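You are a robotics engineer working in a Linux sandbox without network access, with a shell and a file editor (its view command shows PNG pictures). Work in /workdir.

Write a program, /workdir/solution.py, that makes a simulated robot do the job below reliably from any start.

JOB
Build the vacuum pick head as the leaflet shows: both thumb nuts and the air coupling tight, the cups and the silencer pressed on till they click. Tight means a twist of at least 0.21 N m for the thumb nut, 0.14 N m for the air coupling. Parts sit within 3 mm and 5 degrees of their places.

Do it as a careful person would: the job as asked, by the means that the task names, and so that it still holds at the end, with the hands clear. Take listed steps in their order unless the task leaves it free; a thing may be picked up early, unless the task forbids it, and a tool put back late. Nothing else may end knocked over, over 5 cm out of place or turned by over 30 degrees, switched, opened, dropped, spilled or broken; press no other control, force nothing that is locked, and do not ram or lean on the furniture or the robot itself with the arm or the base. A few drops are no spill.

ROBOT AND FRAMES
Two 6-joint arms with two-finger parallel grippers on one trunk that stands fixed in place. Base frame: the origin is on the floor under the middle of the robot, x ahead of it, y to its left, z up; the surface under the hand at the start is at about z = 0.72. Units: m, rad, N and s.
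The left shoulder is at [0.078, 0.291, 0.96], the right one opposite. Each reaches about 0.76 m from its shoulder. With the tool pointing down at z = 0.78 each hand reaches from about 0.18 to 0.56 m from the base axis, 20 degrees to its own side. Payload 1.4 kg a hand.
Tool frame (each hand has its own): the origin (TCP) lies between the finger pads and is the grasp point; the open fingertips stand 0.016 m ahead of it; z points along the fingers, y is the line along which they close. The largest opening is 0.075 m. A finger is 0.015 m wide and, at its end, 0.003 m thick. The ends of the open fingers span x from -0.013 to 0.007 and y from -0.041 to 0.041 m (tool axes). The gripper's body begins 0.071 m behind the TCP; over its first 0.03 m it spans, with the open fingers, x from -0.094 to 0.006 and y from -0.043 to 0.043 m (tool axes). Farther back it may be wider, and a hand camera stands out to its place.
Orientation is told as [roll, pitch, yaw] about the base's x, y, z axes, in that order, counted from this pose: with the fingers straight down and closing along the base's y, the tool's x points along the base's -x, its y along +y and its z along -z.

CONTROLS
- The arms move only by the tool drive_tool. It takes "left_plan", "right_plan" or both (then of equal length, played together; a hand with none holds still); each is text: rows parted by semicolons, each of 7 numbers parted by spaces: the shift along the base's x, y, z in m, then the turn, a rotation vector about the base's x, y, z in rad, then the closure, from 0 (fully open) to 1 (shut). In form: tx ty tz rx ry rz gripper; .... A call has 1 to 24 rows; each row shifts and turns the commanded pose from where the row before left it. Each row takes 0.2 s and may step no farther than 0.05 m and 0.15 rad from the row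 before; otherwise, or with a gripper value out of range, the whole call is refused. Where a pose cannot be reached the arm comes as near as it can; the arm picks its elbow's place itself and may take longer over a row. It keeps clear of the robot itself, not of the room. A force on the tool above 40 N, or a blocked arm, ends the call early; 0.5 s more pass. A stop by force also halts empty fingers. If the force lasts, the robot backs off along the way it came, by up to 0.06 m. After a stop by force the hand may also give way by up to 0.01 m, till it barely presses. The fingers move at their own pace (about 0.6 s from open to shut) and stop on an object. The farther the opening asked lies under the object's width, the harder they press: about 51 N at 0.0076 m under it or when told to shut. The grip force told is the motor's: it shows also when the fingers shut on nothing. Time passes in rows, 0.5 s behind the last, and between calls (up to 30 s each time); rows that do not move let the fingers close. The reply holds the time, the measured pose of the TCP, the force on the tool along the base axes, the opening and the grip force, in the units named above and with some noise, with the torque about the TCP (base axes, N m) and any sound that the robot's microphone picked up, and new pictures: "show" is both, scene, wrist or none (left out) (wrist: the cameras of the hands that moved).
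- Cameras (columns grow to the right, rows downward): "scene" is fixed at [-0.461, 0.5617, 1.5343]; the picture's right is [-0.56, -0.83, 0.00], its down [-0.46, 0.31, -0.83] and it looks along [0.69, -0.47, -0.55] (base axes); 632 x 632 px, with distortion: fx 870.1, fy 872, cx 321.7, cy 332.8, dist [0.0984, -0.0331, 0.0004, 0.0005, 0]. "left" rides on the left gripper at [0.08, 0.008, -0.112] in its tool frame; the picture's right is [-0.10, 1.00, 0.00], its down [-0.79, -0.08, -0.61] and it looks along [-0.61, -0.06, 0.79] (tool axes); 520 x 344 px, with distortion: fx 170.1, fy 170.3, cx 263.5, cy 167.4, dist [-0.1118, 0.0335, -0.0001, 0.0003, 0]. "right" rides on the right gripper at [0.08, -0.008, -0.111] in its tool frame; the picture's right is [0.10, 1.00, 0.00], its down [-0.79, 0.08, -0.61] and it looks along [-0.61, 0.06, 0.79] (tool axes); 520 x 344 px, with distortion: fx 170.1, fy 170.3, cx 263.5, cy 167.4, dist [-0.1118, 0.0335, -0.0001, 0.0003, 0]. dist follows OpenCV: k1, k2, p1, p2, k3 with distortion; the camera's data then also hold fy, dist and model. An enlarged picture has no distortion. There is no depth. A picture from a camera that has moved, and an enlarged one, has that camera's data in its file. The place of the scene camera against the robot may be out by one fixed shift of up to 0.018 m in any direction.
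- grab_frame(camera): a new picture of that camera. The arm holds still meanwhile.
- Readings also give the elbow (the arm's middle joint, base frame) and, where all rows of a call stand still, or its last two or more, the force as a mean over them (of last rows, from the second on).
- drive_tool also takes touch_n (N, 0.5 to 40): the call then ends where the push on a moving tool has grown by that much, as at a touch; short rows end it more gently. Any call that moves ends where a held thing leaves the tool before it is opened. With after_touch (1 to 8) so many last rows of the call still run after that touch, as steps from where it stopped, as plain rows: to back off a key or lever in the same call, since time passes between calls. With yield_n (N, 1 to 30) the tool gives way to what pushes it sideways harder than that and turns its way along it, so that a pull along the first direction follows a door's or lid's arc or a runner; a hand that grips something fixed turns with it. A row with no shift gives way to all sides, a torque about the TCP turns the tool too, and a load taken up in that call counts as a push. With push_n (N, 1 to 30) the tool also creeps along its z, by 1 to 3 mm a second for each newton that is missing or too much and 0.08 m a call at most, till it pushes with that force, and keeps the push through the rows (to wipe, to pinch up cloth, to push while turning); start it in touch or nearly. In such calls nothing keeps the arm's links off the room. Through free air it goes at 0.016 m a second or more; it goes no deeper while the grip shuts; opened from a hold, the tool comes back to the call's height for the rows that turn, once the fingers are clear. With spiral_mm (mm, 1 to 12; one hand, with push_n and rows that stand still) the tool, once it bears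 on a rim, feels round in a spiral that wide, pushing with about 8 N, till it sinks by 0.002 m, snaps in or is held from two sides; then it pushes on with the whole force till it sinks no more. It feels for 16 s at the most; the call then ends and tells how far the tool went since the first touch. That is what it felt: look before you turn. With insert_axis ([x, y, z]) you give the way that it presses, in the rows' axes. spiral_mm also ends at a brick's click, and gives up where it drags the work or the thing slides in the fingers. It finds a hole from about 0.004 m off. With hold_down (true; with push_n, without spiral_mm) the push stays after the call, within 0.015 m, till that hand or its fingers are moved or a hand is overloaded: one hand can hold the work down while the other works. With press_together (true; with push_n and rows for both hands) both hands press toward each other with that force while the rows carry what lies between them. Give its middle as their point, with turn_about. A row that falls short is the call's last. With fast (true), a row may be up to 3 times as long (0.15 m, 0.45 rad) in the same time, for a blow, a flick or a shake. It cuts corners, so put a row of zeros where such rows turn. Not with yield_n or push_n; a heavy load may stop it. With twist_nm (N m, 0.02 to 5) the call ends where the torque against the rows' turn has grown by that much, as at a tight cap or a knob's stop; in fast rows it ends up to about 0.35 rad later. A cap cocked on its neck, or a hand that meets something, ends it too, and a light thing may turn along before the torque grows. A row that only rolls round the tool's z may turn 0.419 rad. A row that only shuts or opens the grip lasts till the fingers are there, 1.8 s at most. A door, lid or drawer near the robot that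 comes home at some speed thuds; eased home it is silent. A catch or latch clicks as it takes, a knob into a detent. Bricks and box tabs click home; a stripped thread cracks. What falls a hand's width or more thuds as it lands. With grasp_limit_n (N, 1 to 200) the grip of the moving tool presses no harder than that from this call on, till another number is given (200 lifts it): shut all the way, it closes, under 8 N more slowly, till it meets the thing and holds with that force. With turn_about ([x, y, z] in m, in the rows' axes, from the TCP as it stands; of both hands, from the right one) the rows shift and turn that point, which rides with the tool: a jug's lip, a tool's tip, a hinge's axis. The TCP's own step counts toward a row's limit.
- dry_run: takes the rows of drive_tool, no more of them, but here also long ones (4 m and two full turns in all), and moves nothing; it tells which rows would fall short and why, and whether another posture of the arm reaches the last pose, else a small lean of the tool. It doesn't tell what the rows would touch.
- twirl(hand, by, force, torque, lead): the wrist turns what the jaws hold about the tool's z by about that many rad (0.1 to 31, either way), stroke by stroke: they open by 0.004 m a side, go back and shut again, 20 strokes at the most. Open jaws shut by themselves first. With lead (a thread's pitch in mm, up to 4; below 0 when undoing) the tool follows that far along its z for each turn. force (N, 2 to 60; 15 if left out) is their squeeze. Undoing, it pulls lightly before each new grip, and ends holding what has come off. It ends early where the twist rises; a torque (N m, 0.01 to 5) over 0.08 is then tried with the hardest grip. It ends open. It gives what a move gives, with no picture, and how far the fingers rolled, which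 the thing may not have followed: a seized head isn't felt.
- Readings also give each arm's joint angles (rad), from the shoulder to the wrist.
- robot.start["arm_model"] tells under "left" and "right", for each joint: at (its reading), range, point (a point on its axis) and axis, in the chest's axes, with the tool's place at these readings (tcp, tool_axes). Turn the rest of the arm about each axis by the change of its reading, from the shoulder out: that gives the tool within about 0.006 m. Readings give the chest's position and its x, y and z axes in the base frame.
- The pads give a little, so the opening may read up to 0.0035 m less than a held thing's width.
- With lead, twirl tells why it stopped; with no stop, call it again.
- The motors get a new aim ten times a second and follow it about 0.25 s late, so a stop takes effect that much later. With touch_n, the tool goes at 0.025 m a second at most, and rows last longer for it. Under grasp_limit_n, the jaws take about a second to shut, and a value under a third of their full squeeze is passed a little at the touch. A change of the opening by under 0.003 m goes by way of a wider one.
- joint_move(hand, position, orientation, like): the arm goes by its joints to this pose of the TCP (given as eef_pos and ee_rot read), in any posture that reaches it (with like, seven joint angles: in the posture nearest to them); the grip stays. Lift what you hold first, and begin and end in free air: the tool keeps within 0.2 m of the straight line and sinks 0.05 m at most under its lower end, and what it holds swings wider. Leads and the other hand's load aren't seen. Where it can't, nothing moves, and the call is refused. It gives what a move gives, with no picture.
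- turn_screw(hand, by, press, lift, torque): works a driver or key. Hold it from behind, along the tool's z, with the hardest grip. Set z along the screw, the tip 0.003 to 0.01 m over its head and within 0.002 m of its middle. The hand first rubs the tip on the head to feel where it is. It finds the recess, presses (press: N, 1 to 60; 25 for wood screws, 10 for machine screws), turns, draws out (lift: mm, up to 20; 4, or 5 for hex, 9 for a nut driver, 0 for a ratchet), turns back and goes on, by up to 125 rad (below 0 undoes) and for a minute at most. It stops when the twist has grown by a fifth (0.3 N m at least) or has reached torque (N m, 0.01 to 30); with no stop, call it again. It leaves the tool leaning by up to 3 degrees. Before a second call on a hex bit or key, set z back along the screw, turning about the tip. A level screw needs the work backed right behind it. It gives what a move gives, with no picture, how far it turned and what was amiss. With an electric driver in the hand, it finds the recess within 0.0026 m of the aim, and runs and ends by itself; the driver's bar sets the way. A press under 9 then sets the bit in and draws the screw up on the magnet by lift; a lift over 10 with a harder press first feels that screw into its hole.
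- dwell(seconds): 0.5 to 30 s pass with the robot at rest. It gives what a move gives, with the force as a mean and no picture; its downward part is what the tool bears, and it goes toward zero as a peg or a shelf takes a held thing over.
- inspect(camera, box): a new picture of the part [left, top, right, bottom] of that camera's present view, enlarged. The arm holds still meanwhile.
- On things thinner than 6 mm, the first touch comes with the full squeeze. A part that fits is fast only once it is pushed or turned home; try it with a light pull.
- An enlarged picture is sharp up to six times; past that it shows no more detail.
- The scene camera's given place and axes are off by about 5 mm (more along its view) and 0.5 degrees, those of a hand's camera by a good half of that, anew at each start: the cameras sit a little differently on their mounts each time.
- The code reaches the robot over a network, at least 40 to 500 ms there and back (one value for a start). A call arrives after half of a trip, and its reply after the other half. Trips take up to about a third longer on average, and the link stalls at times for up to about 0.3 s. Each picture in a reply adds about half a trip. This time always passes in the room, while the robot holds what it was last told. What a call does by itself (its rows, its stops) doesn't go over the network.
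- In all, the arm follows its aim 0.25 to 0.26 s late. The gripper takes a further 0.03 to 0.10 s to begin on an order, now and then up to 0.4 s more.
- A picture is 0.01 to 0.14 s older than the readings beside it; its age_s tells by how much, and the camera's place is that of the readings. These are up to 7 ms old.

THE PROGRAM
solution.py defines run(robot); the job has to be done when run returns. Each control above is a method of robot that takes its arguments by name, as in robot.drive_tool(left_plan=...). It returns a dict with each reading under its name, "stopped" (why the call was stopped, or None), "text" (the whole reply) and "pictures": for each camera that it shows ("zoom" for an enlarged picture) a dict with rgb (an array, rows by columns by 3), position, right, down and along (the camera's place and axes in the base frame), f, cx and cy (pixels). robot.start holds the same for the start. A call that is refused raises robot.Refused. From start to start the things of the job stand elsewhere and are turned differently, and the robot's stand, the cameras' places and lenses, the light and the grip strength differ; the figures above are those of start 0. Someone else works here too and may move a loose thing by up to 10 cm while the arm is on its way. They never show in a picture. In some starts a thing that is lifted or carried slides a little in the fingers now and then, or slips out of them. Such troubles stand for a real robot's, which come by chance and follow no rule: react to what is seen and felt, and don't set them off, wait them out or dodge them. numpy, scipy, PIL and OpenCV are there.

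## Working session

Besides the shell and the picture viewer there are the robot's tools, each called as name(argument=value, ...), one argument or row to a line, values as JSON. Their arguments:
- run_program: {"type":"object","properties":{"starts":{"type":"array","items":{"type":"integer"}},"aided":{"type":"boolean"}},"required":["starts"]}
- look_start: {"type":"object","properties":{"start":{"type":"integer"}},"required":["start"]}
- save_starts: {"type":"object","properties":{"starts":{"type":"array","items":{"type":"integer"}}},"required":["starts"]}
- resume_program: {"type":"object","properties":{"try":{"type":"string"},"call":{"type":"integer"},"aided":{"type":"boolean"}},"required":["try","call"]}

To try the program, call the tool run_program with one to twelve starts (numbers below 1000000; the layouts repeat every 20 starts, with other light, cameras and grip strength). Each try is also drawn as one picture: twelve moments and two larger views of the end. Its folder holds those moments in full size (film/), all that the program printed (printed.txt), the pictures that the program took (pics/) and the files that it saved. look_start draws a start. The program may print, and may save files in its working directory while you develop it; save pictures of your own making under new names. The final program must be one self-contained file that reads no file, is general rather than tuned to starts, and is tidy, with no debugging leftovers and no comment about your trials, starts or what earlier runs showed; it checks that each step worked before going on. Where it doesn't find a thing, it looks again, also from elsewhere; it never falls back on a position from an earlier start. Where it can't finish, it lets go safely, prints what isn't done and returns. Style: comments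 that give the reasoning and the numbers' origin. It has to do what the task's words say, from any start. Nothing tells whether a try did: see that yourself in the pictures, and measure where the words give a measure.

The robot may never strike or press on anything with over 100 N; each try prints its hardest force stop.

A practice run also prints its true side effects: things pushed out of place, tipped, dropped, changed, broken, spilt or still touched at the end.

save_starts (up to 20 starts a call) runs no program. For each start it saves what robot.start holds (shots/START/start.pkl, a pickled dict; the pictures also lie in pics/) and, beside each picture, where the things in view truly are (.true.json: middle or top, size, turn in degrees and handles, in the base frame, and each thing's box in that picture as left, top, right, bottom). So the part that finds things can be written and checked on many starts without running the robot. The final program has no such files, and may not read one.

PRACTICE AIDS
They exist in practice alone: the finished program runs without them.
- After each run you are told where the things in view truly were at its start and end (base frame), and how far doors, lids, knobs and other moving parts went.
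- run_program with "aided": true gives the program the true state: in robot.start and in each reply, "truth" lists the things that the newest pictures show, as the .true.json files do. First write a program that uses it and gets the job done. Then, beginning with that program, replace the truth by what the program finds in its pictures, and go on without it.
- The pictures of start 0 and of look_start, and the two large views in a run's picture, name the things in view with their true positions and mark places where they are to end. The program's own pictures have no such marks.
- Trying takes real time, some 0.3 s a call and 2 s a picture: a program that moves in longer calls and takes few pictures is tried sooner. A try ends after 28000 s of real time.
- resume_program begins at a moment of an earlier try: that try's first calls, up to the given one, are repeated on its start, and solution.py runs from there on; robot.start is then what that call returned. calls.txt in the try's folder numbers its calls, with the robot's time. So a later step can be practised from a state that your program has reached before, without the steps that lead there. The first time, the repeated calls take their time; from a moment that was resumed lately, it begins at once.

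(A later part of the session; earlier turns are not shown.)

```bash
cd /workdir && cat src/p55* src/p60*
```

```text
# ---------------------------------------------------------------- the job

LEANS = np.arange(0, 41, 8) * DEG  # a lean gains about 4 mm of reach for each degree
EASY_REACH = 0.555  # m from an arm's axis, at which a place needs about 24 degrees of lean
# A lying part is taken with the tool leant toward its foot, as far as the table lets the camera down.
# Leant back by the rest of a right angle, the tool then holds it upright.
RAISING_LEANS = np.array([46, 40]) * DEG
SURVEY_SPOTS = {"left": [(0.37, 0.27), (0.58, 0.27), (0.37, 0)], "right": [(0.37, -0.27), (0.58, -0.27), (0.53, 0)]}
SURVEY_BOX = [153, 10, 373, 156]  # the part of the view above the fingers


class Job(Fitter):
    """Decides what is done next, and by which hand."""

    def __init__(self, robot):
        super().__init__(robot)
        self.steps = [[Place(STEM, x, 0, 0, -20) for x in HOLES],  # in the leaflet's order
                      [Place(KEEPER, 0, 0, 26, 4)],
                      [Place(NUT, x, 0, 24, 12) for x in STUDS],
                      [Place(CUP, x, 0, 34, 26) for x in HOLES],
                      [Place(COUPLING, *AIR_IN, 0, -8.8)],
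                      [Place(SILENCER, *EXHAUST, 0, -12)]]
        self.places = sum(self.steps, [])
        self.surveys = 0
        self.origin = None  # where the manifold was found

    def seat(self, place):
        """A part as it would stand in the room at that place."""
        return Thing(place.shape, self.belief.manifold @ place.frame)

    # ---- finding out where everything is

    def prepare(self):
        for hand in self.hands:
            hand.park()
        self.belief.place_manifold(flat_pose(0.5, 0, 0, 0), 50, 10)  # the middle of what the hands reach
        for hand in self.hands:
            self.use(hand)
            hand.calibrate_eye()
            if hand is self.hands[0]:
                self.find_manifold()
            self.persist(self.calibrate_arm)
        self.survey()
        self.origin = self.belief.manifold

    def find_manifold(self):
        """Searches 17 cm round the manifold's believed place, from several sides if need be."""
        believed = self.belief.manifold
        for swing, tilt in ((0, 25), (35, 30), (-35, 30), (0, 45)):
            if self.hand.face(believed[:3, 3], swing, tilt, 0.34):
                shot = self.manifold_shot(0.1)
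                found = self.search_manifold(shot, 0.17, np.arange(-180, 180, 5), 2.5 * MM)
                self.belief.place_manifold(shot.camera @ found, 50, 10)
                if self.fit_manifold(self.manifold_shot(0.04), 0.03, least=0.75):
                    return
                self.belief.place_manifold(believed, 50, 10)
        raise Trouble("the manifold is not found")

    def calibrate_arm(self):
        """Looks at the manifold from postures like those of the work, which shows how the joints are off."""
        hand, seen = self.hand, 0
        for along, swing, tilt, distance in ((0, 0, 25, 0.3), (0.07, 0, 30, 0.25), (0.07, 50, 25, 0.23),
                                             (0, -45, 40, 0.23), (-0.05, 10, 50, 0.23)):
            manifold = self.belief.manifold
            point = manifold[:3, 3] + manifold[:3, 0] * np.sign(manifold[1, 0]) * hand.sign * along
            if hand.face(point, swing, tilt, distance):
                span = 0.015 if seen else 0.05
                seen += self.fit_manifold(self.manifold_shot(span + 0.01), span, least=0.75)
        if seen < 3:
            raise Trouble(f"the {hand.side} hand does not see the manifold")

    def survey(self):
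        """Takes stock of the loose parts, each time from other sides."""
        swings = [(-40, 40), (-15, 60), (-60, 15)][self.surveys % 3]
        self.surveys += 1
        shots = []
        for hand in sorted(self.hands, key=lambda hand: hand is not self.hand):
            self.use(hand)
            for spot in SURVEY_SPOTS[hand.side]:
                shots += [hand.picture(SURVEY_BOX) for swing in swings if hand.face(np.r_[spot, TRAY_TOP], swing, 30, 0.36)]
                swings = swings[::-1]
        KEEP_SURVEY(self, shots)  #DBG
        wanted = {step[0].shape: sum(not place.thing for place in step) for step in self.steps}
        self.bench.take_stock(Survey(shots), wanted)
        for thing in [thing for thing in self.bench.loose if not thing.stands]:
            self.examine(thing)
        STOCK(self); STATE(self, "survey")  #DBG

    def examine(self, thing):
        """Looks at a lying part from two sides. What does not prove to be that part is forgotten."""
        self.use(self.nearer_hand(thing.waist))
        shots = [self.part_shot(thing, 28 * MM) for swing in (-45, 45) if self.hand.face(thing.waist, swing, 30, 0.2)]
        share, found = tumbled(shots, thing, self.bench.floor(thing.waist))
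        for shot in shots: SHOW("lying", shot, [refit(shot, found)], thing.shape.name, share, gap(thing.frame, found.frame) * U6, bad=True)  #DBG
        self.bench.loose.remove(thing)
        if share > 0.55:
            self.bench.loose.append(found)

    # ---- planning

    def ways_to_take(self, place, margin):
        """Yields (cost, hand, part, grip, yaw) for the ways to take a part for this place.

        Best is a grip that also suits the place. Otherwise the part will be set down and taken anew.
        """
        shape = place.shape
        things = [thing for thing in self.bench.loose if thing.shape is shape]
        on_manifold = [thing for thing in things if self.bench.floor(thing.waist) > TABLE + 30 * MM]
        things = on_manifold or things  # those are in the way
        for hand in self.hands:
            for lean in LEANS:
                putting = self.bench.gripping(hand, self.seat(place), Grip(lean, CLOSE_MARGIN))[0]
                for thing in things:
                    for rank, waist in enumerate(shape.waists[:1] if thing.stands else shape.waists):
                        grip = Grip(lean, margin, waist)
                        cost, yaw = self.bench.gripping(hand, thing, grip)
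                        cost += 2 * lean + 2 * hand.distance(thing.waist) + 0.5 * rank
                        yield cost + (min(putting, 10) if thing.stands else 30), hand, thing, grip, yaw
            for thing in things:
                for lean in () if thing.stands else RAISING_LEANS:
                    grip = Grip(lean, margin, shape.waist)
                    cost, yaw = self.bench.gripping(hand, thing, grip, thing.yaws()[:1])
                    yield cost + 20 - 2 * lean, hand, thing, grip, yaw

    def take(self, place):
        """Picks up a part for this place; with less margin round it only if nothing else will do."""
        for margin in (LOOSE_MARGIN, CLOSE_MARGIN):
            cost, hand, *way = min(self.ways_to_take(place, margin), key=lambda way: way[0], default=(math.inf, None))
            if cost < math.inf:
                SAY("plan", str(place), hand.side, cost, way[0].waist, way[2] / DEG, way[1].lean / DEG, way[1][1:])  #DBG
                self.use(hand)
                return self.pick(*way)
        raise Missing(f"no {place.shape.name} is found within reach")

    def fetch(self, place):
        """Gets a part into a hand that can bring it to the place. Returns the tool's yaw for that."""
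        for _ in range(4):
            if not self.hand.held:
                self.take(place)
            hand, seat = self.hand, self.seat(place)
            yaws = seat.yaws() and [seat.suited(heading(hand.load[:3, 0]))]  # the long plate is not swung round
            _, yaw = self.bench.stance(hand, lambda yaw: hand.holding(flat_pose(*seat.frame[:3, 3], yaw)),
                                       2 * place.shape.grip_radius + CLOSE_MARGIN, yaws=yaws, least=-0.02)
            if yaw is not None:
                return yaw
            self.lay_aside(self.nearer_hand(seat.waist))
        raise Trouble(f"no grip suits {place}")

    def lay_aside(self, taker):
        """Sets the held part down for that hand to take: upright if possible, else lying with its foot ahead."""
        hand, shape = self.hand, self.hand.held.shape
        spots = self.bench.free_spots(shape.radius + 20 * MM)
        spots = spots[np.minimum(hand.distance(spots), taker.distance(spots)) > 0.24]
        spots = spots[np.argsort(np.maximum(hand.distance(spots), taker.distance(spots)))][:60]
        opening = 2 * shape.radius + LOOSE_MARGIN
        for tilt in np.unique([0, shape.sway / 2, shape.sway]):
            for spot in spots:
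                upright = lambda yaw: resting(shape, spot, leaning(yaw, tilt))
                cost, yaw = self.bench.stance(hand, lambda yaw: hand.holding(upright(yaw)), opening)
                if cost < 2:
                    return self.set_down(upright(yaw))
        slope = math.atan2(hand.load[2, 0], hand.load[2, 2])
        for swing in sorted(np.arange(-160, 181, 20), key=abs):
            for spot in spots[::2]:
                yaw = hand.bearing(spot) + swing * DEG + math.pi * (slope < 0)
                thing = Thing(shape, resting(shape, spot, leaning(yaw, math.copysign(math.pi / 2, slope))))
                frame = hand.clear_of_table(thing.frame)
                if self.bench.stance(hand, lambda _: hand.holding(frame), opening, yaws=[yaw])[1] is None:
                    continue
                raising = self.bench.gripping(hand, thing, Grip(RAISING_LEANS[0], waist=shape.waist), thing.yaws()[:1])[0]
                if raising < 1.5 or abs(swing) > 90:  # turned farther it cannot be raised, but it is out of the hand
                    return self.set_down(frame)
        raise Trouble(f"there is no place to set the {shape.name} down")

    def stroke_for(self, place):
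        """The hand, the grip and the two yaws of the longest stroke that turns a part at its place."""
        seat, blocks = self.seat(place), self.bench.blocks(place.thing)
        points = hand_points(2 * place.shape.grip_radius + SWING_MARGIN)
        strokes = []
        for hand in self.hands:
            swings = np.arange(100, -101, -10)
            yaws = hand.bearing(seat.waist) + swings * DEG
            for lean in LEANS:
                grip = Grip(lean, SWING_MARGIN)
                targets = [grip.pose(seat, yaw) for yaw in yaws]
                room = [self.bench.clearance(carry(target, points), blocks) if hand.slack_at(target) > 0.06 else 0
                        for target in targets]
                for first in range(len(yaws)):
                    for last in range(first + 3, min(first + 15, len(yaws))):
                        least = min(room[first:last + 1])
                        if least > 0.5 * MM:
                            # Long, centred on the arm's direction, upright, and 3 mm clear of all else.
                            worth = (swings[first] - swings[last] - 0.1 * abs(swings[first] + swings[last])
                                     - 2 * lean / DEG - 15 * max(0, 3 - least / MM))
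                            strokes.append((worth, hand, grip, yaws[[first, last]]))
        if not strokes:
            raise Trouble(f"no hand can turn {place}")
        return max(strokes, key=lambda stroke: stroke[0])[1:]

    # ---- working

    def work(self):
        self.prepare()
        self.persist(self.draw_near)
        for step in self.steps:
            # The farthest place first: it needs the most lean, which the nearest part allows best.
            hand = min(self.hands, key=lambda hand: sum(
                hand.distance(thing.waist) for thing in self.bench.loose if thing.shape is step[0].shape))
            for place in sorted(step, key=lambda place: -hand.distance(self.seat(place).waist)):
                self.persist(lambda: self.fill(place), place)

    def persist(self, action, place=None):
        """Tries an action up to six times, and takes stock anew between the tries."""
        for attempt in range(6):
            try:
                if attempt:
                    self.recover(place)
                return action()
            except Trouble as trouble:
                print(f"Not yet: {trouble}.")
                SAY("TROUBLE", trouble); STATE(self, trouble)  #DBG
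        raise Trouble("six tries in a row have failed")

    def draw_near(self):
        """Drags the manifold toward the arms if its places need much lean, by well under 5 cm and 30 degrees."""
        seats = np.array([place.frame[:3, 3] for place in self.places])
        blocks = self.bench.surroundings()

        def cost(shift, spin):
            frame = shifted(self.origin, (-shift, 0, 0)) @ flat_pose(0, 0, 0, spin)
            farthest = np.min([hand.distance(carry(frame, seats)) for hand in self.hands], axis=0).max()
            blocked = beside(carry(frame, MANIFOLD_EDGES[:, :3]), blocks)[0].min() < 12 * MM
            return max(farthest, EASY_REACH) + 0.25 * shift + 0.02 * abs(spin) + blocked * (shift > 0), frame

        goal = min([cost(0, 0)] + [cost(shift * MM, spin * DEG) for shift in (24, 32, 40) for spin in range(-15, 16, 5)],
                   key=lambda choice: choice[0])[1]
        for _ in range(4):
            way_of = lambda stud: ((goal - self.belief.manifold) @ stud.frame)[:3, 3]
            stud = max(self.bench.fitted, key=lambda stud: norm(way_of(stud)))
            if norm(way_of(stud)) < 12 * MM:
                return
            stances = [(*self.bench.gripping(hand, self.bench.placed(stud), Grip(lean), without=stud), lean, hand)
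                       for hand in self.hands for lean in LEANS]
            _, yaw, lean, hand = min(stances, key=lambda stance: stance[0] + 2 * stance[2])
            if yaw is None:
                return
            self.use(hand)
            self.pull(stud, Grip(lean), yaw, way_of(stud))

    def fill(self, place):
        if not place.thing:
            self.insert(place, self.fetch(place))
        if place.shape in TIGHT:
            hand, grip, yaws = self.stroke_for(place)
            SAY("strokes", hand.side, grip.lean / DEG, (yaws - hand.bearing(self.seat(place).waist)) / DEG)  #DBG
            self.use(hand)
            self.screw(place, grip, yaws)
        height = self.height_over_seat(place)
        if height > (1.4 if place.shape in TIGHT else 2.2) * MM:  # the measure scatters by 0.3 mm, and 0.5 on the cups
            raise Trouble(f"{place} stands {height / MM:.0f} mm too high")
        place.done = True
        DONE(self, place, height)  #DBG

    def back_off(self):
        """Takes the hand straight up out of whatever it was doing."""
        hand = self.hand
        hand.relax()
        if not hand.held:
            hand.grip(min(FULL_OPENING, hand.opening + CLOSE_MARGIN))
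        if hand.pose[2, 3] < TRAVEL_HEIGHT - 0.03:
            hand.move(hand.eased(shifted(hand.pose, UP * 45 * MM)), stride=12 * MM)

    def recover(self, place):
        """Finds out afresh how things stand."""
        self.back_off()
        self.find_manifold()
        if place and not self.hand.held and not self.review(place):
            self.survey()

    def review(self, place):
        """Whether a part is seen at this place. One that is not down there counts as loose again."""
        seat = self.seat(place)
        self.use(self.nearer_hand(seat.waist))
        self.hand.face(seat.waist, 0, 45, 0.2)
        if place.thing:
            self.bench.fitted.remove(place.thing)
            place.thing = None
        try:
            height = self.height_over_seat(place)
        except Missing:
            return False
        if height < (place.depth - 2 * MM if place.shape in TIGHT else 2 * MM):
            self.occupy(place, height)
        else:
            self.bench.loose.append(Thing(place.shape, shifted(self.seat(place).frame, UP * height)))
        return True

    def leave(self):
        """Puts down what is still held, and takes the hands clear."""
        self.back_off()
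        if self.hand.held:
            self.lay_aside(self.hand)
        self.hand.park()
def run(robot):
    job = Job(robot)
    START(job, robot)  #DBG
    for stage in (job.work, job.leave):
        try:
            stage()
        except (Trouble, robot.Refused) as trouble:
            print(f"Stopped: {trouble}.")
        except Exception: import traceback; print(traceback.format_exc()[-1500:])  #DBG
    left = [str(place) for place in job.places if not place.done]
    print("Not done: " + "; ".join(left) + "." if left else "The pick head is built.")
    SAVE()  #DBG
```

```bash
cd /workdir && for s in 33 24 25; do echo == $s; grep -n "coupling" runs/034_start$s/trace.txt | head -12 | cut -c1-220; done; ls runs/034_start33 | head -40
```

```text
== 33
17:[92 128s] stock stem:6 keeper:1 nut:2 cup:6 coupling:1 silencer:1 least 0.49 lying [('cup', array([ 0.45, -0.23,  0.74]), array([ 0.49, -0.86,  0.1 ]))]
290:[689 1205s] plan the coupling at -32 mm along the manifold left 1.92 [0.492 0.382 0.766] 10.86 16.00 (0.014, np.float64(0.034))
291:[693 1214s] part 114/0.83 coupling [-4.1  0.1  2.9  0.6 -0.1 -0. ] 
293:[701 1222s] load 105/0.94 coupling [ 0.316 -0.233  0.011  0.198  0.147 -0.002] 
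294:[704 1227s] load 101/0.90 coupling [-0.067 -0.054  0.083 -0.1   -0.162  0.   ] 
299:[718 1249s] seat 19/0.20 coupling [-0. -0.  5.  0.  0.  0.] PIC
300:[718 1249s] TROUBLE the coupling at -32 mm along the manifold is not seen there
303:[728 1261s] seat 16/0.16 coupling [ 0.   0.  -1.5 -0.1  0.   0. ] PIC
304:[771 1325s] lying 129/0.96 coupling 0.82 [   1.3    1.6   -2.7  -24.  -100.5    1.4] PIC
305:[771 1325s] lying 87/0.78 coupling 0.82 [   1.3    1.6   -2.7  -24.  -100.5    1.4] PIC
306:[771 1325s] stock stem:0 keeper:0 nut:0 cup:0 coupling:1 silencer:1 least 0.86 lying [('coupling', array([0.59, 0.08, 0.73]), array([0.21, 0.98, 0.01]))]
307:[771 1325s] TROUBLE no coupling is found within reach
== 24
15:[86 121s] stock stem:6 keeper:1 nut:2 cup:6 coupling:1 silencer:1 least 0.68 lying []
290:[672 1202s] plan the coupling at -32 mm along the manifold left 1.95 [0.534 0.208 0.766] -11.08 16.00 (0.014, np.float64(0.034))
291:[676 1212s] part 113/0.82 coupling [-3.5 -2.4  3.4 -0.2  0.4 -0. ] 
293:[684 1221s] load 94/0.91 coupling [ 1.1  0.2  0.1  0.8 -0.  -0. ] 
295:[685 1223s] TROUBLE the coupling has slipped out of the left hand
298:[695 1241s] seat 14/0.14 coupling [-0.1 -0.   7.4  0.1 -0.5 -0. ] PIC
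299:[732 1296s] stock stem:0 keeper:0 nut:0 cup:0 coupling:0 silencer:1 least 0.82 lying []
300:[732 1296s] TROUBLE no coupling is found within reach
303:[742 1316s] seat 17/0.17 coupling [-0.2 -0.   6.9  0.1 -1.1  0. ] PIC
304:[779 1369s] stock stem:0 keeper:0 nut:0 cup:0 coupling:0 silencer:1 least 0.81 lying []
305:[779 1369s] TROUBLE no coupling is found within reach
308:[789 1390s] seat 15/0.16 coupling [-0.024 -0.011  0.865  0.028 -0.143  0.   ] PIC
== 25
15:[86 120s] stock stem:6 keeper:1 nut:2 cup:6 coupling:1 silencer:1 least 0.62 lying []
291:[676 1204s] plan the coupling at -32 mm along the manifold left 1.70 [0.558 0.31  0.766] 1.17 8.00 (0.014, np.float64(0.034))
292:[680 1214s] part 110/0.85 coupling [-2.4 -3.5  2.6 -0.2  0.4  0. ] 
294:[691 1226s] load 109/0.97 coupling [ 1.   0.1 -0.1  0.1 -0.1  0. ] 
295:[694 1231s] load 93/0.84 coupling [-0.051 -0.055  0.237 -0.078 -0.307  0.   ] 
300:[712 1259s] seat 17/0.18 coupling [-0.1 -0.2 -2.6  0.4 -0.2  0. ] PIC
301:[712 1259s] TROUBLE the coupling at -32 mm along the manifold is not seen there
304:[723 1277s] seat 28/0.29 coupling [ 0.1 -0.1 -1.2  0.1  0.6  0. ] PIC
305:[760 1332s] stock stem:0 keeper:0 nut:0 cup:0 coupling:1 silencer:1 least 0.67 lying []
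306:[760 1332s] plan the coupling at -32 mm along the manifold left 1.93 [ 0.402 -0.01   0.788] -112.25 0.00 (0.014, np.float64(0.034))
307:[764 1344s] part 31/0.25 coupling [ 1.4 -0.6 -1.7 -0.6 -0.3 -0. ] PIC
308:[764 1344s] TROUBLE a coupling is not where it was
calls.txt
film
film.png
kept.pkl
log.pkl
pics
printed.txt
solution.py
trace.txt
v0092_lying.jpg
v0309_man.jpg
v0507_load.jpg
v0595_man.jpg
v0607_man.jpg
v0639_part.jpg
v0663_part.jpg
v0672_load.jpg
v0718_seat.jpg
v0728_seat.jpg
v0771_lying.jpg
v0782_seat.jpg
v0825_lying.jpg
v0836_seat.jpg
v0879_lying.jpg
v0890_seat.jpg
v0933_lying.jpg
v0944_seat.jpg
v0987_lying.jpg
```

```bash
cd /workdir && sed -n 290,306p runs/034_start33/trace.txt | cut -c1-330; echo; sed -n 290,297p runs/034_start24/trace.txt | cut -c1-330; echo; sed -n 291,303p runs/034_start25/trace.txt | cut -c1-330; echo; for s in 26 23 34 30 22; do grep -A12 "plan the coupling" runs/034_start$s/trace.txt | cut -c1-250; echo; done
```

```text
[689 1205s] plan the coupling at -32 mm along the manifold left 1.92 [0.492 0.382 0.766] 10.86 16.00 (0.014, np.float64(0.034))
[693 1214s] part 114/0.83 coupling [-4.1  0.1  2.9  0.6 -0.1 -0. ] 
[696 1217s] grip [-0.  -0.3 -1.9]
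[701 1222s] load 105/0.94 coupling [ 0.316 -0.233  0.011  0.198  0.147 -0.002] 
[704 1227s] load 101/0.90 coupling [-0.067 -0.054  0.083 -0.1   -0.162  0.   ] 
[705 1227s] man 663/0.83 0.00 [ 0.6 -0.1 -1.2  0.2 -0.1  0.1] 
[711 1234s] in 0 (0.0 0.0 0.0|0.0) (-0.3 0.5 1.3|-0.1) (-0.2 0.3 -2.1|-0.1) (-0.3 0.2 -2.4|-0.0)
[714 1237s] strokes right 16.00 [ 60. -60.]
[718 1249s] man 504/0.91 0.00 [-0.602  0.196 -0.733 -0.011  0.376 -0.164] 
[718 1249s] seat 19/0.20 coupling [-0. -0.  5.  0.  0.  0.] PIC
[718 1249s] TROUBLE the coupling at -32 mm along the manifold is not seen there
[725 1256s] man 894/0.84 0.03 [-0.329 -0.309  0.597 -0.038 -0.013 -0.096] 
[728 1261s] man 621/0.92 0.00 [ 0.541  0.804 -0.221  0.18   0.179  0.001] 
[728 1261s] seat 16/0.16 coupling [ 0.   0.  -1.5 -0.1  0.   0. ] PIC
[771 1325s] lying 129/0.96 coupling 0.82 [   1.3    1.6   -2.7  -24.  -100.5    1.4] PIC
[771 1325s] lying 87/0.78 coupling 0.82 [   1.3    1.6   -2.7  -24.  -100.5    1.4] PIC
[771 1325s] stock stem:0 keeper:0 nut:0 cup:0 coupling:1 silencer:1 least 0.86 lying [('coupling', array([0.59, 0.08, 0.73]), array([0.21, 0.98, 0.01]))]

[672 1202s] plan the coupling at -32 mm along the manifold left 1.95 [0.534 0.208 0.766] -11.08 16.00 (0.014, np.float64(0.034))
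[676 1212s] part 113/0.82 coupling [-3.5 -2.4  3.4 -0.2  0.4 -0. ] 
[679 1216s] grip [1.4 0.3 1. ]
[684 1221s] load 94/0.91 coupling [ 1.1  0.2  0.1  0.8 -0.  -0. ] 
[685 1223s] REPLY left stopped in row 8 (left hand): the held thing left the tool; the commanded pose is now the measured one heard: thud | stopped in row 8 (left hand): the held thing left the tool; the commanded pose is now the measured one
[685 1223s] TROUBLE the coupling has slipped out of the left hand
[691 1229s] man 750/0.92 0.03 [ 0.1  1.2  0.2  0.1  0.  -0. ] 
[695 1241s] man 971/0.96 0.00 [-1.  -1.7 -0.  -0.3  0.4  0.1] 

[676 1204s] plan the coupling at -32 mm along the manifold left 1.70 [0.558 0.31  0.766] 1.17 8.00 (0.014, np.float64(0.034))
[680 1214s] part 110/0.85 coupling [-2.4 -3.5  2.6 -0.2  0.4  0. ] 
[686 1221s] grip [-0.059  0.731 -0.281]
[691 1226s] load 109/0.97 coupling [ 1.   0.1 -0.1  0.1 -0.1  0. ] 
[694 1231s] load 93/0.84 coupling [-0.051 -0.055  0.237 -0.078 -0.307  0.   ] 
[695 1231s] man 371/0.85 0.00 [-1.2  1.8  0.  -0.1 -0.1  0.2] 
[705 1244s] in 0 (0.0 0.0 0.0|0.0) (-0.2 0.2 1.9|0.1) (-0.0 -0.2 -1.7|0.2) (-0.6 -0.4 -2.0|0.3) (-0.5 -0.2 -2.1|-0.1) (-0.4 0.0 -2.5|-0.2)
[708 1248s] strokes right 16.00 [ 70. -70.]
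[712 1259s] man 498/0.86 0.00 [-1.  -0.5 -0.6 -0.1  0.1  0.3] 
[712 1259s] seat 17/0.18 coupling [-0.1 -0.2 -2.6  0.4 -0.2  0. ] PIC
[712 1259s] TROUBLE the coupling at -32 mm along the manifold is not seen there
[719 1266s] man 849/0.88 0.03 [-1.   0.   0.5  0.3 -0.2 -0.2] 
[723 1277s] man 824/0.90 0.00 [ 0.225 -0.013 -0.415 -0.359 -0.298 -0.315] 

[801 1304s] plan the coupling at -32 mm along the manifold left 2.65 [0.498 0.198 0.766] -13.34 32.00 (0.014, np.float64(0.034))
[805 1313s] part 105/0.76 coupling [ 1.3 -3.6  3.3 -0.5  0.1 -0. ] 
[809 1317s] grip [ 0.767  0.617 -0.721]
[814 1322s] load 102/0.90 coupling [-0.1  0.2  0.8  0.6  1.1 -0. ] 
[817 1326s] load 89/0.79 coupling [-0.057  0.121 -0.104  0.208  0.3    0.   ] 
[818 1326s] man 530/0.90 0.00 [-1.1 -0.2 -0.1  0.2  0.1  0.1] 
[823 1332s] in 0 (0.0 0.0 0.0|0.0) (-0.3 -0.0 3.5|0.1) (-0.3 -0.7 -2.1|0.1) (1.0 -2.4 -4.0|-0.1)
[826 1335s] strokes right 8.00 [ 70. -70.]
[830 1347s] man 531/0.90 0.00 [ 1.6 -1.1 -0.5  0.2  0.1 -0. ] 
[830 1347s] seat 83/0.95 coupling [ 0.  -0.   4.4  0.7  0.2 -0. ] 
[840 1362s] stroke 4.44 [ 1.3  1.5  4.3  0.2 -0.6  0.1] []
[842 1370s]    end False 0.09 0.00 [-0.3  1.   4.3 -0.6 -0.5  0.6] []
[846 1377s] stroke 3.95 [-1.1 -0.8 -2.5 -0.1  0.4  0. ] []

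[667 1218s] plan the coupling at -32 mm along the manifold left 1.45 [0.442 0.308 0.766] 1.19 0.00 (0.014, np.float64(0.034))
[671 1228s] part 110/0.88 coupling [-2.9 -3.3  3.7  0.   0.5  0. ] 
[674 1231s] grip [0.643 0.062 0.468]
[679 1236s] load 86/0.89 coupling [ 0.82  -0.164 -0.212 -0.047 -0.407  0.   ] 
[682 1242s] load 89/0.93 coupling [ 0.015  0.088 -0.137  0.202  0.101 -0.   ] 
[683 1242s] man 444/0.89 0.00 [ 1.6  1.6  0.4  0.2 -0.4 -0.5] 
[692 1252s] in 0 (0.0 0.0 0.0|0.0) (-0.4 0.0 1.4|-0.0) (0.8 -0.3 -1.6|0.1) (0.0 -0.7 -4.7|-0.1)
[695 1256s] strokes right 16.00 [ 70. -70.]
[699 1268s] man 536/0.90 0.00 [-0.9 -0.3 -0.5 -0.1  0.3  0.2] 
[699 1268s] seat 93/0.97 coupling [ 0.1  0.   5.4 -0.6 -0.2  0. ] 
[709 1285s] stroke 5.44 [-0.226  0.246 -0.871 -0.13  -0.141  0.151] []
[711 1293s]    end False 0.05 0.00 [ 0.2  0.3 -1.6 -0.2 -0.1  0.7] []
[712 1299s] stroke 4.95 [-0.9  1.1  0.  -0.3  0.   0.2] []

[721 1157s] plan the coupling at -32 mm along the manifold left 2.62 [0.596 0.226 0.766] -7.97 32.00 (0.014, np.float64(0.034))
[725 1166s] part 113/0.82 coupling [ 1.3 -2.9  1.1 -0.2 -0.2  0. ] 
[731 1172s] grip [-0.7  1.5  1.5]
[736 1177s] load 107/0.95 coupling [ 0.013 -0.074  0.155  0.115  0.762  0.   ] 
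[739 1181s] load 108/0.96 coupling [-0.044 -0.043 -0.038 -0.06   0.216 -0.   ] 
[740 1181s] man 580/0.94 0.00 [-1.2  0.9 -0.6  0.3 -0.   0.4] 
[744 1185s] in 0 (0.0 0.0 0.0|0.0) (-0.8 0.1 2.2|0.0) (-0.4 -0.6 -2.3|-0.0)
[747 1189s] strokes right 8.00 [ 70. -70.]
[751 1200s] man 641/0.87 0.00 [ 1.8 -0.9 -0.6  0.2 -0.2  0.2] 
[751 1200s] seat 87/0.94 coupling [ 0.1 -0.   4.6  0.5  0.6  0. ] 
[761 1216s] stroke 4.64 [ 1.   0.9  2.1  0.2 -0.2  0.1] []
[763 1225s]    end False 0.05 0.00 [-0.6  2.3  2.3  0.2 -0.   0.4] []
[767 1233s] stroke 4.16 [-0.406  0.419 -0.43  -0.041 -0.125 -0.041] []

[774 1254s] plan the coupling at -32 mm along the manifold left 1.67 [0.52  0.37  0.766] 8.67 0.00 (0.014, np.float64(0.034))
[778 1263s] part 112/0.88 coupling [-4.9 -1.2  4.3  0.2  0.1 -0. ] 
[781 1267s] grip [-0.6  0.6 -1.1]
[786 1272s] load 88/0.92 coupling [ 0.653 -0.147  0.106 -0.26  -0.438 -0.   ] 
[789 1277s] load 93/0.96 coupling [ 0.128 -0.243 -0.047 -0.334 -0.132 -0.   ] 
[790 1277s] man 388/0.92 0.00 [-1.4  2.6  1.5  0.3 -0.4  0.2] 
[797 1284s] in 0 (0.0 0.0 0.0|0.0) (-0.8 -0.4 0.9|0.0) (0.2 -1.0 -3.9|-0.2)
[800 1287s] strokes left 16.00 [ 70. -70.]
[803 1293s] man 516/0.93 0.00 [ 0.861 -0.778  0.469 -0.211 -0.18  -0.142] 
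[803 1293s] seat 93/0.96 coupling [ 0.1 -0.1  5.4 -0.   0.2  0. ] 
[810 1306s] stroke 5.42 [-0.263 -0.571 -0.566  0.143  0.081 -0.046] []
[812 1314s]    end False 0.16 0.00 [-0.1 -1.8 -1.3 -0.3  0.  -0.2] []
[813 1320s] stroke 4.94 [ 0.7  0.9  0.5 -0.2 -0.2  0.2] []

[663 1198s] plan the coupling at -32 mm along the manifold left 1.50 [0.466 0.262 0.766] -5.35 0.00 (0.014, np.float64(0.034))
[667 1208s] part 109/0.87 coupling [-1.3 -3.   2.9 -0.3  0.5  0. ] 
[672 1213s] grip [-0.178  0.663  0.498]
[677 1218s] load 87/0.92 coupling [ 0.439  0.179 -0.189  0.222 -0.215 -0.001] 
[680 1224s] load 86/0.91 coupling [ 0.128 -0.17  -0.223 -0.161  0.017 -0.   ] 
[681 1224s] man 423/0.88 0.00 [ 0.5  1.2  1.5  0.4 -0.6 -0.1] 
[685 1229s] in 0 (0.0 0.0 0.0|0.0) (1.1 -0.6 2.6|-0.1) (0.0 -0.3 -2.5|-0.1)
[688 1233s] strokes right 16.00 [ 70. -70.]
[692 1245s] man 472/0.79 0.00 [ 0.5  1.2 -0.5 -0.4 -0.  -0.4] 
[692 1245s] seat 95/0.98 coupling [ 0.  -0.1  5.5 -0.1 -0.  -0. ] 
[701 1261s] stroke 5.49 [-0.4 -0.1 -2.4 -0.3  0.2  0.2] []
[703 1270s]    end False -0.06 0.00 [-1.6  0.2 -3.   0.   0.2  0.5] []
[707 1278s] stroke 5.00 [ 0.7  0.   1.4  0.1 -0.1 -0.1] []
```

```bash
cd /workdir && cat src/p35* src/p45*
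```

```text
# ---------------------------------------------------------------- the things, measured in pictures (mm)

class Turned:
    """A turned part. Its frame stands in the middle of its lower end, with z along its axis.

    profile: (z, radius, channel) from the bottom up; the channel belongs to the stretch below.
    rings: (z, radius, channel, rise) of circles that show from above.
    paint: (z, radius, colour) of spots on the side that faces the eye; the first has its main colour.
    The fingers take it within grip_span when it stands, and at one of the waists, best the first, when it lies.
    Let go at a tilt of up to sway (degrees, two thirds of the angle at which it would topple), it rights itself.
    """

    def __init__(self, name, profile, rings, paint, grip_radius, grip_span, waists, sway=0):
        self.name, self.paint = name, paint
        self.heights, self.radii = np.array([row[:2] for row in profile], float).T * MM
        self.channels = [row[2] for row in profile]
        self.length, self.radius = self.heights[-1], self.radii.max()
        self.grip_radius, self.grip_span, self.waists = grip_radius * MM, np.array(grip_span) * MM, np.array(waists) * MM
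        self.waist, self.sway = self.waists[0], sway * DEG
        self.rings = np.vstack([NO_EDGES] + [circle_edges((0, 0, z), r, *look, count=int(8 + 5 * r))
                                             for z, r, *look in rings])
        angles = np.arange(12) * math.pi / 6
        self.hull = np.array([(r * math.cos(a), r * math.sin(a), z)
                              for z, r in zip(self.heights, self.radii) for a in angles])

    def blocked(self, points, eye, both_ways):
        """Whether the lines of sight through these points pass through the part."""
        lengths = np.arange(-40 if both_ways else 1, 40, 0.7) * MM
        line = points[:, None] + lengths[:, None] * unit(eye - points)[:, None]
        room = np.interp(line[..., 2], self.heights, self.radii, left=0, right=0)
        return (np.hypot(line[..., 0], line[..., 1]) < room - 0.15 * MM).any(axis=1)

    def edges(self, eye):
        """The outline and the rings, as seen from a point of the part's own frame."""
        corners = np.c_[np.r_[0, self.radii, 0], np.r_[self.heights[0], self.heights, self.length]]
        runs = np.diff(corners, axis=0)
        faces = unit(np.c_[runs[:, 1], -runs[:, 0]])  # outward normals, as (radial, axial)
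        channels = self.channels + self.channels[-1:]
        rows = []
        for i, ((radial, axial), run) in enumerate(zip(faces, runs)):
            # A face turns away from the eye along two lines.
            if radial > 0.05:
                count = max(1, int(norm(run) / MM))
                r, z = (corners[i] + run * (np.arange(count)[:, None] + 0.5) / count).T
                cosine = (r - axial * (eye[2] - z) / radial) / max(norm(eye[:2]), 1e-6)
                r, z, cosine = (v[np.abs(cosine) < 1] for v in (r, z, cosine))
                for side in (-1, 1):
                    angles = heading(eye) + side * np.arccos(cosine)
                    out = np.c_[np.cos(angles), np.sin(angles), 0 * angles]
                    rows.append((out * r[:, None] + UP * z[:, None], out * radial + UP * axial, channels[i]))
            # A rim is an outline where just one of its two faces is seen.
            if i and runs[i - 1, 0] * run[1] > runs[i - 1, 1] * run[0]:
                r, z = corners[i]
                angles = np.arange(0, 2 * math.pi, MM / r)
                out = np.c_[np.cos(angles), np.sin(angles), 0 * angles]
                points = out * r + UP * z
                below, above = (out * a + UP * b for a, b in faces[i - 1:i + 1])
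                facing = [((eye - points) * normal).sum(axis=1, keepdims=True) for normal in (below, above)]
                rim = (facing[0] * facing[1] < 0)[:, 0]
                outward = unit(below * np.abs(facing[1]) + above * np.abs(facing[0]))
                rows.append((points[rim], outward[rim], channels[i if radial > 0.05 else i - 1]))
        outline = np.vstack([NO_EDGES] + [
            edge_points(points, unit(np.cross(outward, eye - points)), outward, channel, 0 if channel == LIGHT else -1)
            for points, outward, channel in rows if channel is not None])
        rings = self.rings[self.rings[:, 2] < eye[2]]
        return np.vstack([outline[~self.blocked(outline[:, :3], eye, True)],
                          rings[~self.blocked(rings[:, :3] + 0.2 * MM * UP, eye, False)]])


STEM = Turned("stem", [(0, 4.4, BRASS), (1.5, 5.9, BRASS), (4.5, 5.9, BRASS), (12, 5.9, None), (20, 5.9, BRASS),
                       (20, 9, BRASS), (24, 9, BRASS), (24, 5.8, BRASS), (44.6, 5.8, BRASS), (46, 4.3, BRASS),
                       (46, 3.3, BRASS), (50, 3.3, BRASS), (50, 3.65, BRASS), (52.7, 3.65, BRASS), (54, 2.5, BRASS)],
              [(54, 1.5, LIGHT, 1)],
              [(32, 5.8, BRASS), (17, 5.9, BRASS), (23, 9, BRASS), (41, 5.8, BRASS), (51, 3, BRASS)],
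              grip_radius=5.5, grip_span=(26.5, 45), waists=(36, 41, 9))
CUP = Turned("cup", [(0, 7.4, BLUE), (10, 7.4, BLUE), (11, 6.2, BLUE), (13.5, 8.8, BLUE), (16, 6.2, BLUE),
                     (18.5, 8.8, BLUE), (21, 6.2, BLUE), (24, 10, BLUE)],
             [(24, 10, BLUE, 0)], [(12, 7.4, BLUE), (3, 7.4, BLUE), (22, 8, BLUE), (23, -8, BLUE)],
             grip_radius=9, grip_span=(7, 24), waists=(15,), sway=20)
NUT = Turned("nut", [(0, 9.3, None), (4, 9.3, None), (4, 13.7, None), (14.2, 13.7, None), (15, 13.2, None)],
             [(15, 4.4, LIGHT, 0), (15, 13.2, LIGHT, 0)], [(15, 9, METAL), (15, -9, METAL)],
             grip_radius=14, grip_span=(4, 14), waists=(9.5,), sway=30)
COUPLING = Turned("coupling", [(0, 6, None), (8, 6, None), (8, 12.8, LIGHT), (21, 12.8, LIGHT), (22, 12, None),
                               (22, 8.6, None), (23, 8.6, None), (33.5, 8.6, BLUE), (34.5, 8.6, None), (34.5, 6, None),
                               (36.2, 6, None), (36.2, 9, BLUE), (40, 9, BLUE)],
                  [(40, 4, BLUE, 0)], [(33, 8.6, BLUE), (26, 8.6, BLUE), (40, -7, BLUE), (22, 11, METAL)],
                  grip_radius=13, grip_span=(11.5, 21), waists=(34, 15), sway=10)
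SILENCER = Turned("silencer", [(0, 3.05, LIGHT), (1, 3.95, LIGHT), (12, 3.95, LIGHT), (12, 8.5, LIGHT), (16.2, 8.5, LIGHT),
                               (16.2, 8, None), (46, 8, LIGHT), (48, 6.5, LIGHT)],
                  [(16.22, 8, LIGHT, -1)], [(33, 8, METAL), (21, 8, METAL), (44, 8, METAL), (47, -5, METAL), (14, 8.5, DARK)],
                  grip_radius=8, grip_span=(24, 46), waists=(36, 28, 42))

TIGHT = {NUT: 0.21, COUPLING: 0.14}  # N m, from the job
CLICKING = CUP, SILENCER
PITCH = 1.25 * MM  # of both threads

# The manifold's frame lies in the middle of its bar's top face, x along the bar, the block at -y.
MANIFOLD_HEIGHT = 34 * MM
HOLES = [-80, -48, -16, 16, 48, 80]
STUDS = [-126, 126]
AIR_IN, EXHAUST = (-32, -52), (32, -52)
MANIFOLD_OUTLINE = [(142, 20), (-142, 20), (-142, -20), (-54, -20), (-54, -72), (54, -72), (54, -20), (142, -20)]


def outline_edges(corners, channel, rise):
    corners = [np.r_[corner, 0.0] for corner in corners]
    return np.vstack([line_edges(a, b, np.cross(unit(b - a), UP), channel, rise)
                      for a, b in zip(corners, corners[1:] + corners[:1])])


MANIFOLD_EDGES = np.vstack([circle_edges((x, 0, 0), 6.4, LIGHT, 1) for x in HOLES] + [
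    circle_edges((*AIR_IN, 0), 6.4, LIGHT, 1), circle_edges((*EXHAUST, 0), 4.43, LIGHT, 1, 18),
    circle_edges((*AIR_IN, 0.2), 16.05, BLUE, -1, 32), circle_edges((*AIR_IN, 0.2), 13.86, BLUE, 1, 32),
    outline_edges(MANIFOLD_OUTLINE, METAL, -1)])

STUD = Turned("stud", [(0, 8, None), (4, 8, None), (4, 4, None), (24, 4, None)], [], [],
              grip_radius=4, grip_span=(13.5, 24), waists=(19,))


class Keeper:
    """The red plate. Its frame lies in the middle of its lower face, x along it."""

    name = "keeper"
    half_size = np.array([141, 15]) * MM
    length, radius = 8 * MM, 15 * MM  # its height and half its width
    grip_radius, waist, waists, sway = 15 * MM, 4 * MM, [4 * MM], 0
    hull = np.array([(x, y, z) for x in np.linspace(-141, 141, 13) for y in (-15, 15) for z in (0, 8)]) * MM
    holes = np.vstack([circle_edges((x, 0, 8), 6.9 if x in HOLES else 4.9, RED, 1, 20) for x in HOLES + STUDS])

    def edges(self, eye):
        """The holes and the outline, which runs along the foot of those sides that face the eye."""
        corners = np.array([(141, 15, 0), (-141, 15, 0), (-141, -15, 0), (141, -15, 0)], float)
        rows = [self.holes]
        for a, b in zip(corners, np.roll(corners, -1, axis=0)):
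            outward = np.cross(unit(b - a), UP)
            height = UP * (0 if (eye - a * MM) @ outward > 0 else 8)
            rows.append(line_edges(a + height, b + height, outward, RED, -1))
        return np.vstack(rows)


KEEPER = Keeper()

# A finger's outline as its camera sees it: x, the distance outward from the pad, and z of the tool.
FINGER = np.array([(-44, 2.1, -26), (-21, 0.3, -1.5), (-5.3, 0, 15.1), (5.7, 0.1, 15.4), (6.1, 2.7, 15.5),
                   (6, 5.5, 0.4), (5.9, 7.8, -12), (5.8, 18.8, -38.2)])
FINGER_ROOT = np.array([(6, 0, -70), (6, 36, -70), (-90, 0, -70), (-90, 30, -70)])


def finger_points(points, opening, side):
    """Points of one finger in the tool's frame, in mm."""
    return (points + (0, opening / MM / 2, 0)) * (1, side, 1)


def finger_edges(opening):
    rows = []
    for side in (-1, 1):
        corners = finger_points(FINGER, opening, side)
        outward = [(0, -side, 0)] * 3 + [(0, 0, 1)] + [(0, side, 0)] * 3
        rows += [line_edges(a, b, out, LIGHT, 1, pitch=1) for a, b, out in zip(corners, corners[1:], outward)]
    return np.vstack(rows)


def hand_points(opening):
    """Points over the fingers, the gripper's body and the camera, in the tool's frame."""
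    finger = []
    for z in np.r_[np.arange(15.5, -20, -3), np.arange(-24, -72, -8)]:
        thick = np.interp(-z, [-15.5, -0.4, 12, 38, 70], [3, 5.5, 7.8, 18.8, 36])
        far = np.interp(-z, [-15.5, 1.5, 70], [-5.3, -21, -90])
        for x in np.linspace(6, far, 6):
            finger += [(x, 0, z), (x, thick * np.interp(-x, [10, 60], [1, 0.6]), z)]
    fingers = [finger_points(np.array(finger), opening, side) for side in (-1, 1)]
    body = [(x, y, -71) for x in np.linspace(-94, 6, 6) for y in np.linspace(-50, 50, 6)]
    camera = [(x, y, z) for x, z in ((68, -118), (90, -102), (108, -124)) for y in (-24, -8, 8, 24)]
    return np.vstack(fingers + [body, camera]) * MM
# ---------------------------------------------------------------- what stands where

PAD = np.array([-1, 0, 7]) * MM  # the spot between the fingers, near their tips, that takes a part's axis
TIPS = np.array([(-5.3, 0, 15.3), (6, 0, 15.5)]) * MM
# Margins of the opening over a part's width: where there is room, while swinging round it, and among others.
LOOSE_MARGIN, SWING_MARGIN, CLOSE_MARGIN = 14 * MM, 10 * MM, 8 * MM
MANIFOLD_BOXES = np.array([(0, 142, 20), (-46, 54, 26)]) * MM  # the bar and the block: middle's y, half sizes


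def block(frame, length, width, rounding, top):
    """An obstacle that rises from the table: a rectangle with rounded rim, by its half sizes."""
    return frame[0, 3], frame[1, 3], heading(frame[:3, 0]), length, width, rounding, top


# The robot's own platform, measured in the scene camera's pictures, with the margin that the arms keep.
PLATFORM = block(pose(), 0.16, 0.43, 0.015, 0.88)


def blocks_of(shape, frame):
    if shape is KEEPER:
        return [block(frame, *KEEPER.half_size, 0, frame[2, 3] + KEEPER.length)]
    if frame[2, 2] > 0.9:
        return [block(frame, 0, 0, radius, frame[2, 3] + height) for height, radius in zip(shape.heights, shape.radii)
                if radius > shape.radii[shape.heights > height].max(initial=0)]
    middle = carry(frame, UP * shape.length / 2)
    return [block(flat_pose(*middle, heading(frame[:3, 2])), max(shape.length / 2 - shape.radius / 2, 0), 0,
                  shape.radius, carry(frame, shape.hull)[:, 2].max())]


def beside(points, blocks):
    """For each obstacle and point, how far the point lies outside it as seen from above; and the tops."""
    x, y, yaw, length, width, rounding, top = np.array(blocks).T[..., None]
    dx, dy = points[:, 0] - x, points[:, 1] - y
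    along = np.abs(dx * np.cos(yaw) + dy * np.sin(yaw)) - length
    across = np.abs(dy * np.cos(yaw) - dx * np.sin(yaw)) - width
    outside = np.hypot(np.maximum(along, 0), np.maximum(across, 0)) + np.minimum(np.maximum(along, across), 0)
    return outside - rounding, top


def on_plan(image, points):
    """The values of a map of the plan under these points."""
    cells = ((points - PLAN[0, 0])[..., :2] / CELL).round().astype(int)
    return image[tuple(np.moveaxis(np.clip(cells, 0, np.array(image.shape) - 1), -1, 0))]


def resting(shape, spot, axes):
    """The frame with these axes at which a part has its middle over a spot and touches the spot's height."""
    hull = shape.hull @ axes.T
    return pose(spot - (*hull.mean(axis=0)[:2], hull[:, 2].min()), axes)


class Grip(NamedTuple):
    """A way to take a part. The margin is that of the opening; the waist counts only if the part lies."""

    lean: float
    margin: float = LOOSE_MARGIN
    waist: float = 0.0

    def opening(self, shape):
        return 2 * shape.grip_radius + self.margin

    def pose(self, thing, yaw, floor=TABLE):
        """The tool's pose, with the fingertips as low as the part or its floor allow."""
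        axes = tool_axes(yaw, self.lean)
        dip = -((TIPS - PAD) @ axes[2]).min()
        if thing.shape is KEEPER:
            # The farther the arm has to lean, the nearer to its own end it takes the plate.
            spot = thing.frame[:3, 3] + UP * (1 * MM + dip) - toward(yaw) * 2 * MM * self.lean / DEG
        elif thing.stands:
            # The middle of a short span is kept midway between the edges of the leaning pads.
            low, high = thing.shape.grip_span
            spot = carry(thing.frame, UP * (low + dip))
            spot -= toward(yaw) * math.tan(self.lean) * max(0, dip - (high - low) / 2)
        else:
            spot = carry(thing.frame, UP * self.waist)
            spot[2] = max(spot[2], floor + 1.5 * MM + dip)
        return pose(spot - axes @ PAD, axes)


class Bench:
    """The things of the job, as far as they have been seen."""

    def __init__(self, belief):
        self.belief = belief
        self.loose = []
        self.fitted = [Thing(STUD, pose((x * MM, 0, 0))) for x in STUDS]
        self.trays, self.keeper_rest = [], []  # their obstacles
        self.walls = np.full(PLAN.shape[:2], TABLE)  # the height of all that does not belong to the job
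        self.inland = np.zeros(PLAN.shape[:2])  # the distance from the rim of the usable table

    def placed(self, thing):
        """A fitted part as it stands in the room."""
        return Thing(thing.shape, self.belief.manifold @ thing.frame)

    def surroundings(self, without=None):
        """The obstacles apart from the manifold and what is fitted to it."""
        return [PLATFORM] + self.trays + self.keeper_rest + [
            one for thing in self.loose if thing is not without for one in blocks_of(thing.shape, thing.frame)]

    def blocks(self, without=None):
        manifold = self.belief.manifold
        body = [block(manifold @ pose((0, y, 0)), *size, 0, manifold[2, 3]) for y, *size in MANIFOLD_BOXES]
        return self.surroundings(without) + body + [
            one for thing in self.fitted if thing is not without for one in blocks_of(thing.shape, manifold @ thing.frame)]

    def floor(self, points):
        """The height of the flat thing under each point."""
        outside, top = beside(points.reshape(-1, 3), [one for one in self.blocks() if not one[5]])
        return np.where(outside < 0, top, TABLE).max(axis=0).reshape(points.shape[:-1])

    def clearance(self, points, blocks):
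        """The least distance of the points from the obstacles and the table."""
        outside, top = beside(points, blocks)
        return min(np.maximum(outside, points[:, 2] - top).min(), (points[:, 2] - on_plan(self.walls, points)).min())

    def take_stock(self, survey, wanted):
        """Finds the trays, the usable table and the wanted loose parts in a survey."""
        self.loose, self.trays = [], []
        for _, tray in survey.plates(DARK, TRAY_TOP, TRAY_SIZE, 2):
            # The left tray has sockets, the right one short pegs, at a pitch of 50 mm.
            radius, height = (10 * MM, 12 * MM) if tray[1, 3] > 0 else (3 * MM, 5 * MM)
            self.trays += [block(tray, *TRAY_SIZE, 0, TRAY_TOP)] + [
                block(tray @ pose((x * MM, y * MM, 0)), 0, 0, radius, TRAY_TOP + height)
                for x in (-75, -25, 25, 75) for y in (-25, 25)]
        if wanted[KEEPER]:
            finds = [survey.plates(RED, TABLE + top * MM, KEEPER.half_size, 1)[0] for top in (8, 24)]
            score, top = max(finds, key=lambda find: find[0])
            SAY("keeper", [round(float(f[0]), 2) for f in finds])  #DBG
            if score > 0.5:
                self.loose.append(Thing(KEEPER, shifted(top, -UP * KEEPER.length)))
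                if not self.keeper_rest:  # a spine with two crossbars
                    self.keeper_rest = [block(top, 95 * MM, 8 * MM, 0, TABLE + 16 * MM)] + [
                        block(top @ pose((x * MM, 0, 0)), 8 * MM, 26 * MM, 0, TABLE + 24 * MM) for x in (-95, 95)]

        floor = self.floor(PLAN)
        table = np.uint8((survey.from_above(BARE, TABLE) > 0.5) | (floor > TABLE))
        table = cv2.morphologyEx(table, cv2.MORPH_CLOSE, np.ones((25, 25)))  # over the small parts
        self.inland = cv2.distanceTransform(table, cv2.DIST_L2, 3) * CELL
        # What stands behind the table's front edge is taken to rise as steeply as the leaflet.
        foreign = np.uint8((table == 0) & (np.cumsum(table, axis=0) > 0))
        self.walls = TABLE + math.tan(65 * DEG) * cv2.distanceTransform(foreign, cv2.DIST_L2, 3) * CELL

        manifold = self.belief.manifold
        for thing in self.fitted:
            survey.hide(carry(manifold @ thing.frame, thing.shape.hull))
        turned = {shape: count for shape, count in wanted.items() if shape is not KEEPER}
        self.loose += survey.parts(turned, floor, table > 0)

    def stance(self, hand, pose_at, opening, without=None, yaws=None, least=0.03):
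        """The best yaw for the tool, as (cost, yaw); the cost is infinite if there is none.

        pose_at(yaw) gives the tool's pose. Cheap is what leaves room round the hand, keeps the joints
        off their stops, also 45 mm higher up, and turns the wrist little.
        """
        blocks, points = self.blocks(without), hand_points(opening)
        bearing = hand.bearing(pose_at(0)[:3, 3])
        yaws = bearing + np.arange(-100, 101, 10) * DEG if yaws is None else yaws
        best = math.inf, None
        for yaw in sorted(yaws, key=lambda yaw: abs(wrap(yaw - bearing))):
            cost = 0.3 * abs(wrap(yaw - bearing))
            if cost > best[0]:
                break
            target = pose_at(yaw)
            room = self.clearance(carry(target, points), blocks)
            cost += 2 * max(0, 1 - room / (5 * MM)) ** 2
            if room < -1 * MM or cost > best[0]:
                continue
            slack = hand.slack_at(shifted(target, 45 * MM * UP))
            if slack > least:
                slack = min(slack, hand.slack_at(target))
                cost += 4 * max(0, 0.15 - slack)
                if slack > least and cost < best[0]:
                    best = cost, yaw
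        return best

    def gripping(self, hand, thing, grip, yaws=None, without=None):
        """The stance in which a hand takes that grip on a thing."""
        floor = self.floor(thing.waist)
        return self.stance(hand, lambda yaw: grip.pose(thing, yaw, floor), grip.opening(thing.shape),
                           without or thing, yaws or thing.yaws())

    def free_spots(self, room):
        """Places on the bare table, well within its rim, with that much room round them."""
        spots = PLAN[::10, ::10].reshape(-1, 3) + UP * TABLE
        return spots[(on_plan(self.inland, spots) > room + 0.02) & (beside(spots, self.blocks())[0].min(axis=0) > room)]

    def assembly_edges(self, shot, frame, without=None):
        """The edges of the manifold and the fitted parts that show if it lies at this frame."""
        eye, mask = inv(frame)[:3, 3], shot.mask
        covers = []
        for thing in self.fitted:
            covers.append(np.zeros_like(mask))
            points = carry(thing.frame, thing.shape.hull)
            points[:, 2] = np.maximum(points[:, 2], 0)
            shot.cover(covers[-1], carry(frame, points))
        standing = sum(cover for cover, thing in zip(covers, self.fitted) if thing.shape is not KEEPER)
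        rows = [unmasked(shot, frame, MANIFOLD_EDGES, mask + sum(covers))]
        for cover, thing in zip(covers, self.fitted):
            if thing is without or thing.shape is STUD:
                continue
            edges = moved_edges(thing.frame, thing.shape.edges(carry(inv(thing.frame), eye)))
            if thing.shape is KEEPER:
                rows.append(unmasked(shot, frame, edges, mask + standing)[::2])
            else:
                rows.append(unmasked(shot, frame, above(edges, self.deck(thing)), mask + standing - cover))
        return np.vstack(rows)

    def deck(self, thing):
        """The height on the manifold below which a fitted part is hidden."""
        covered = thing.frame[1, 3] > -20 * MM and any(other.shape is KEEPER for other in self.fitted)
        return 13 * MM if covered and thing.shape is not KEEPER else 1 * MM
```

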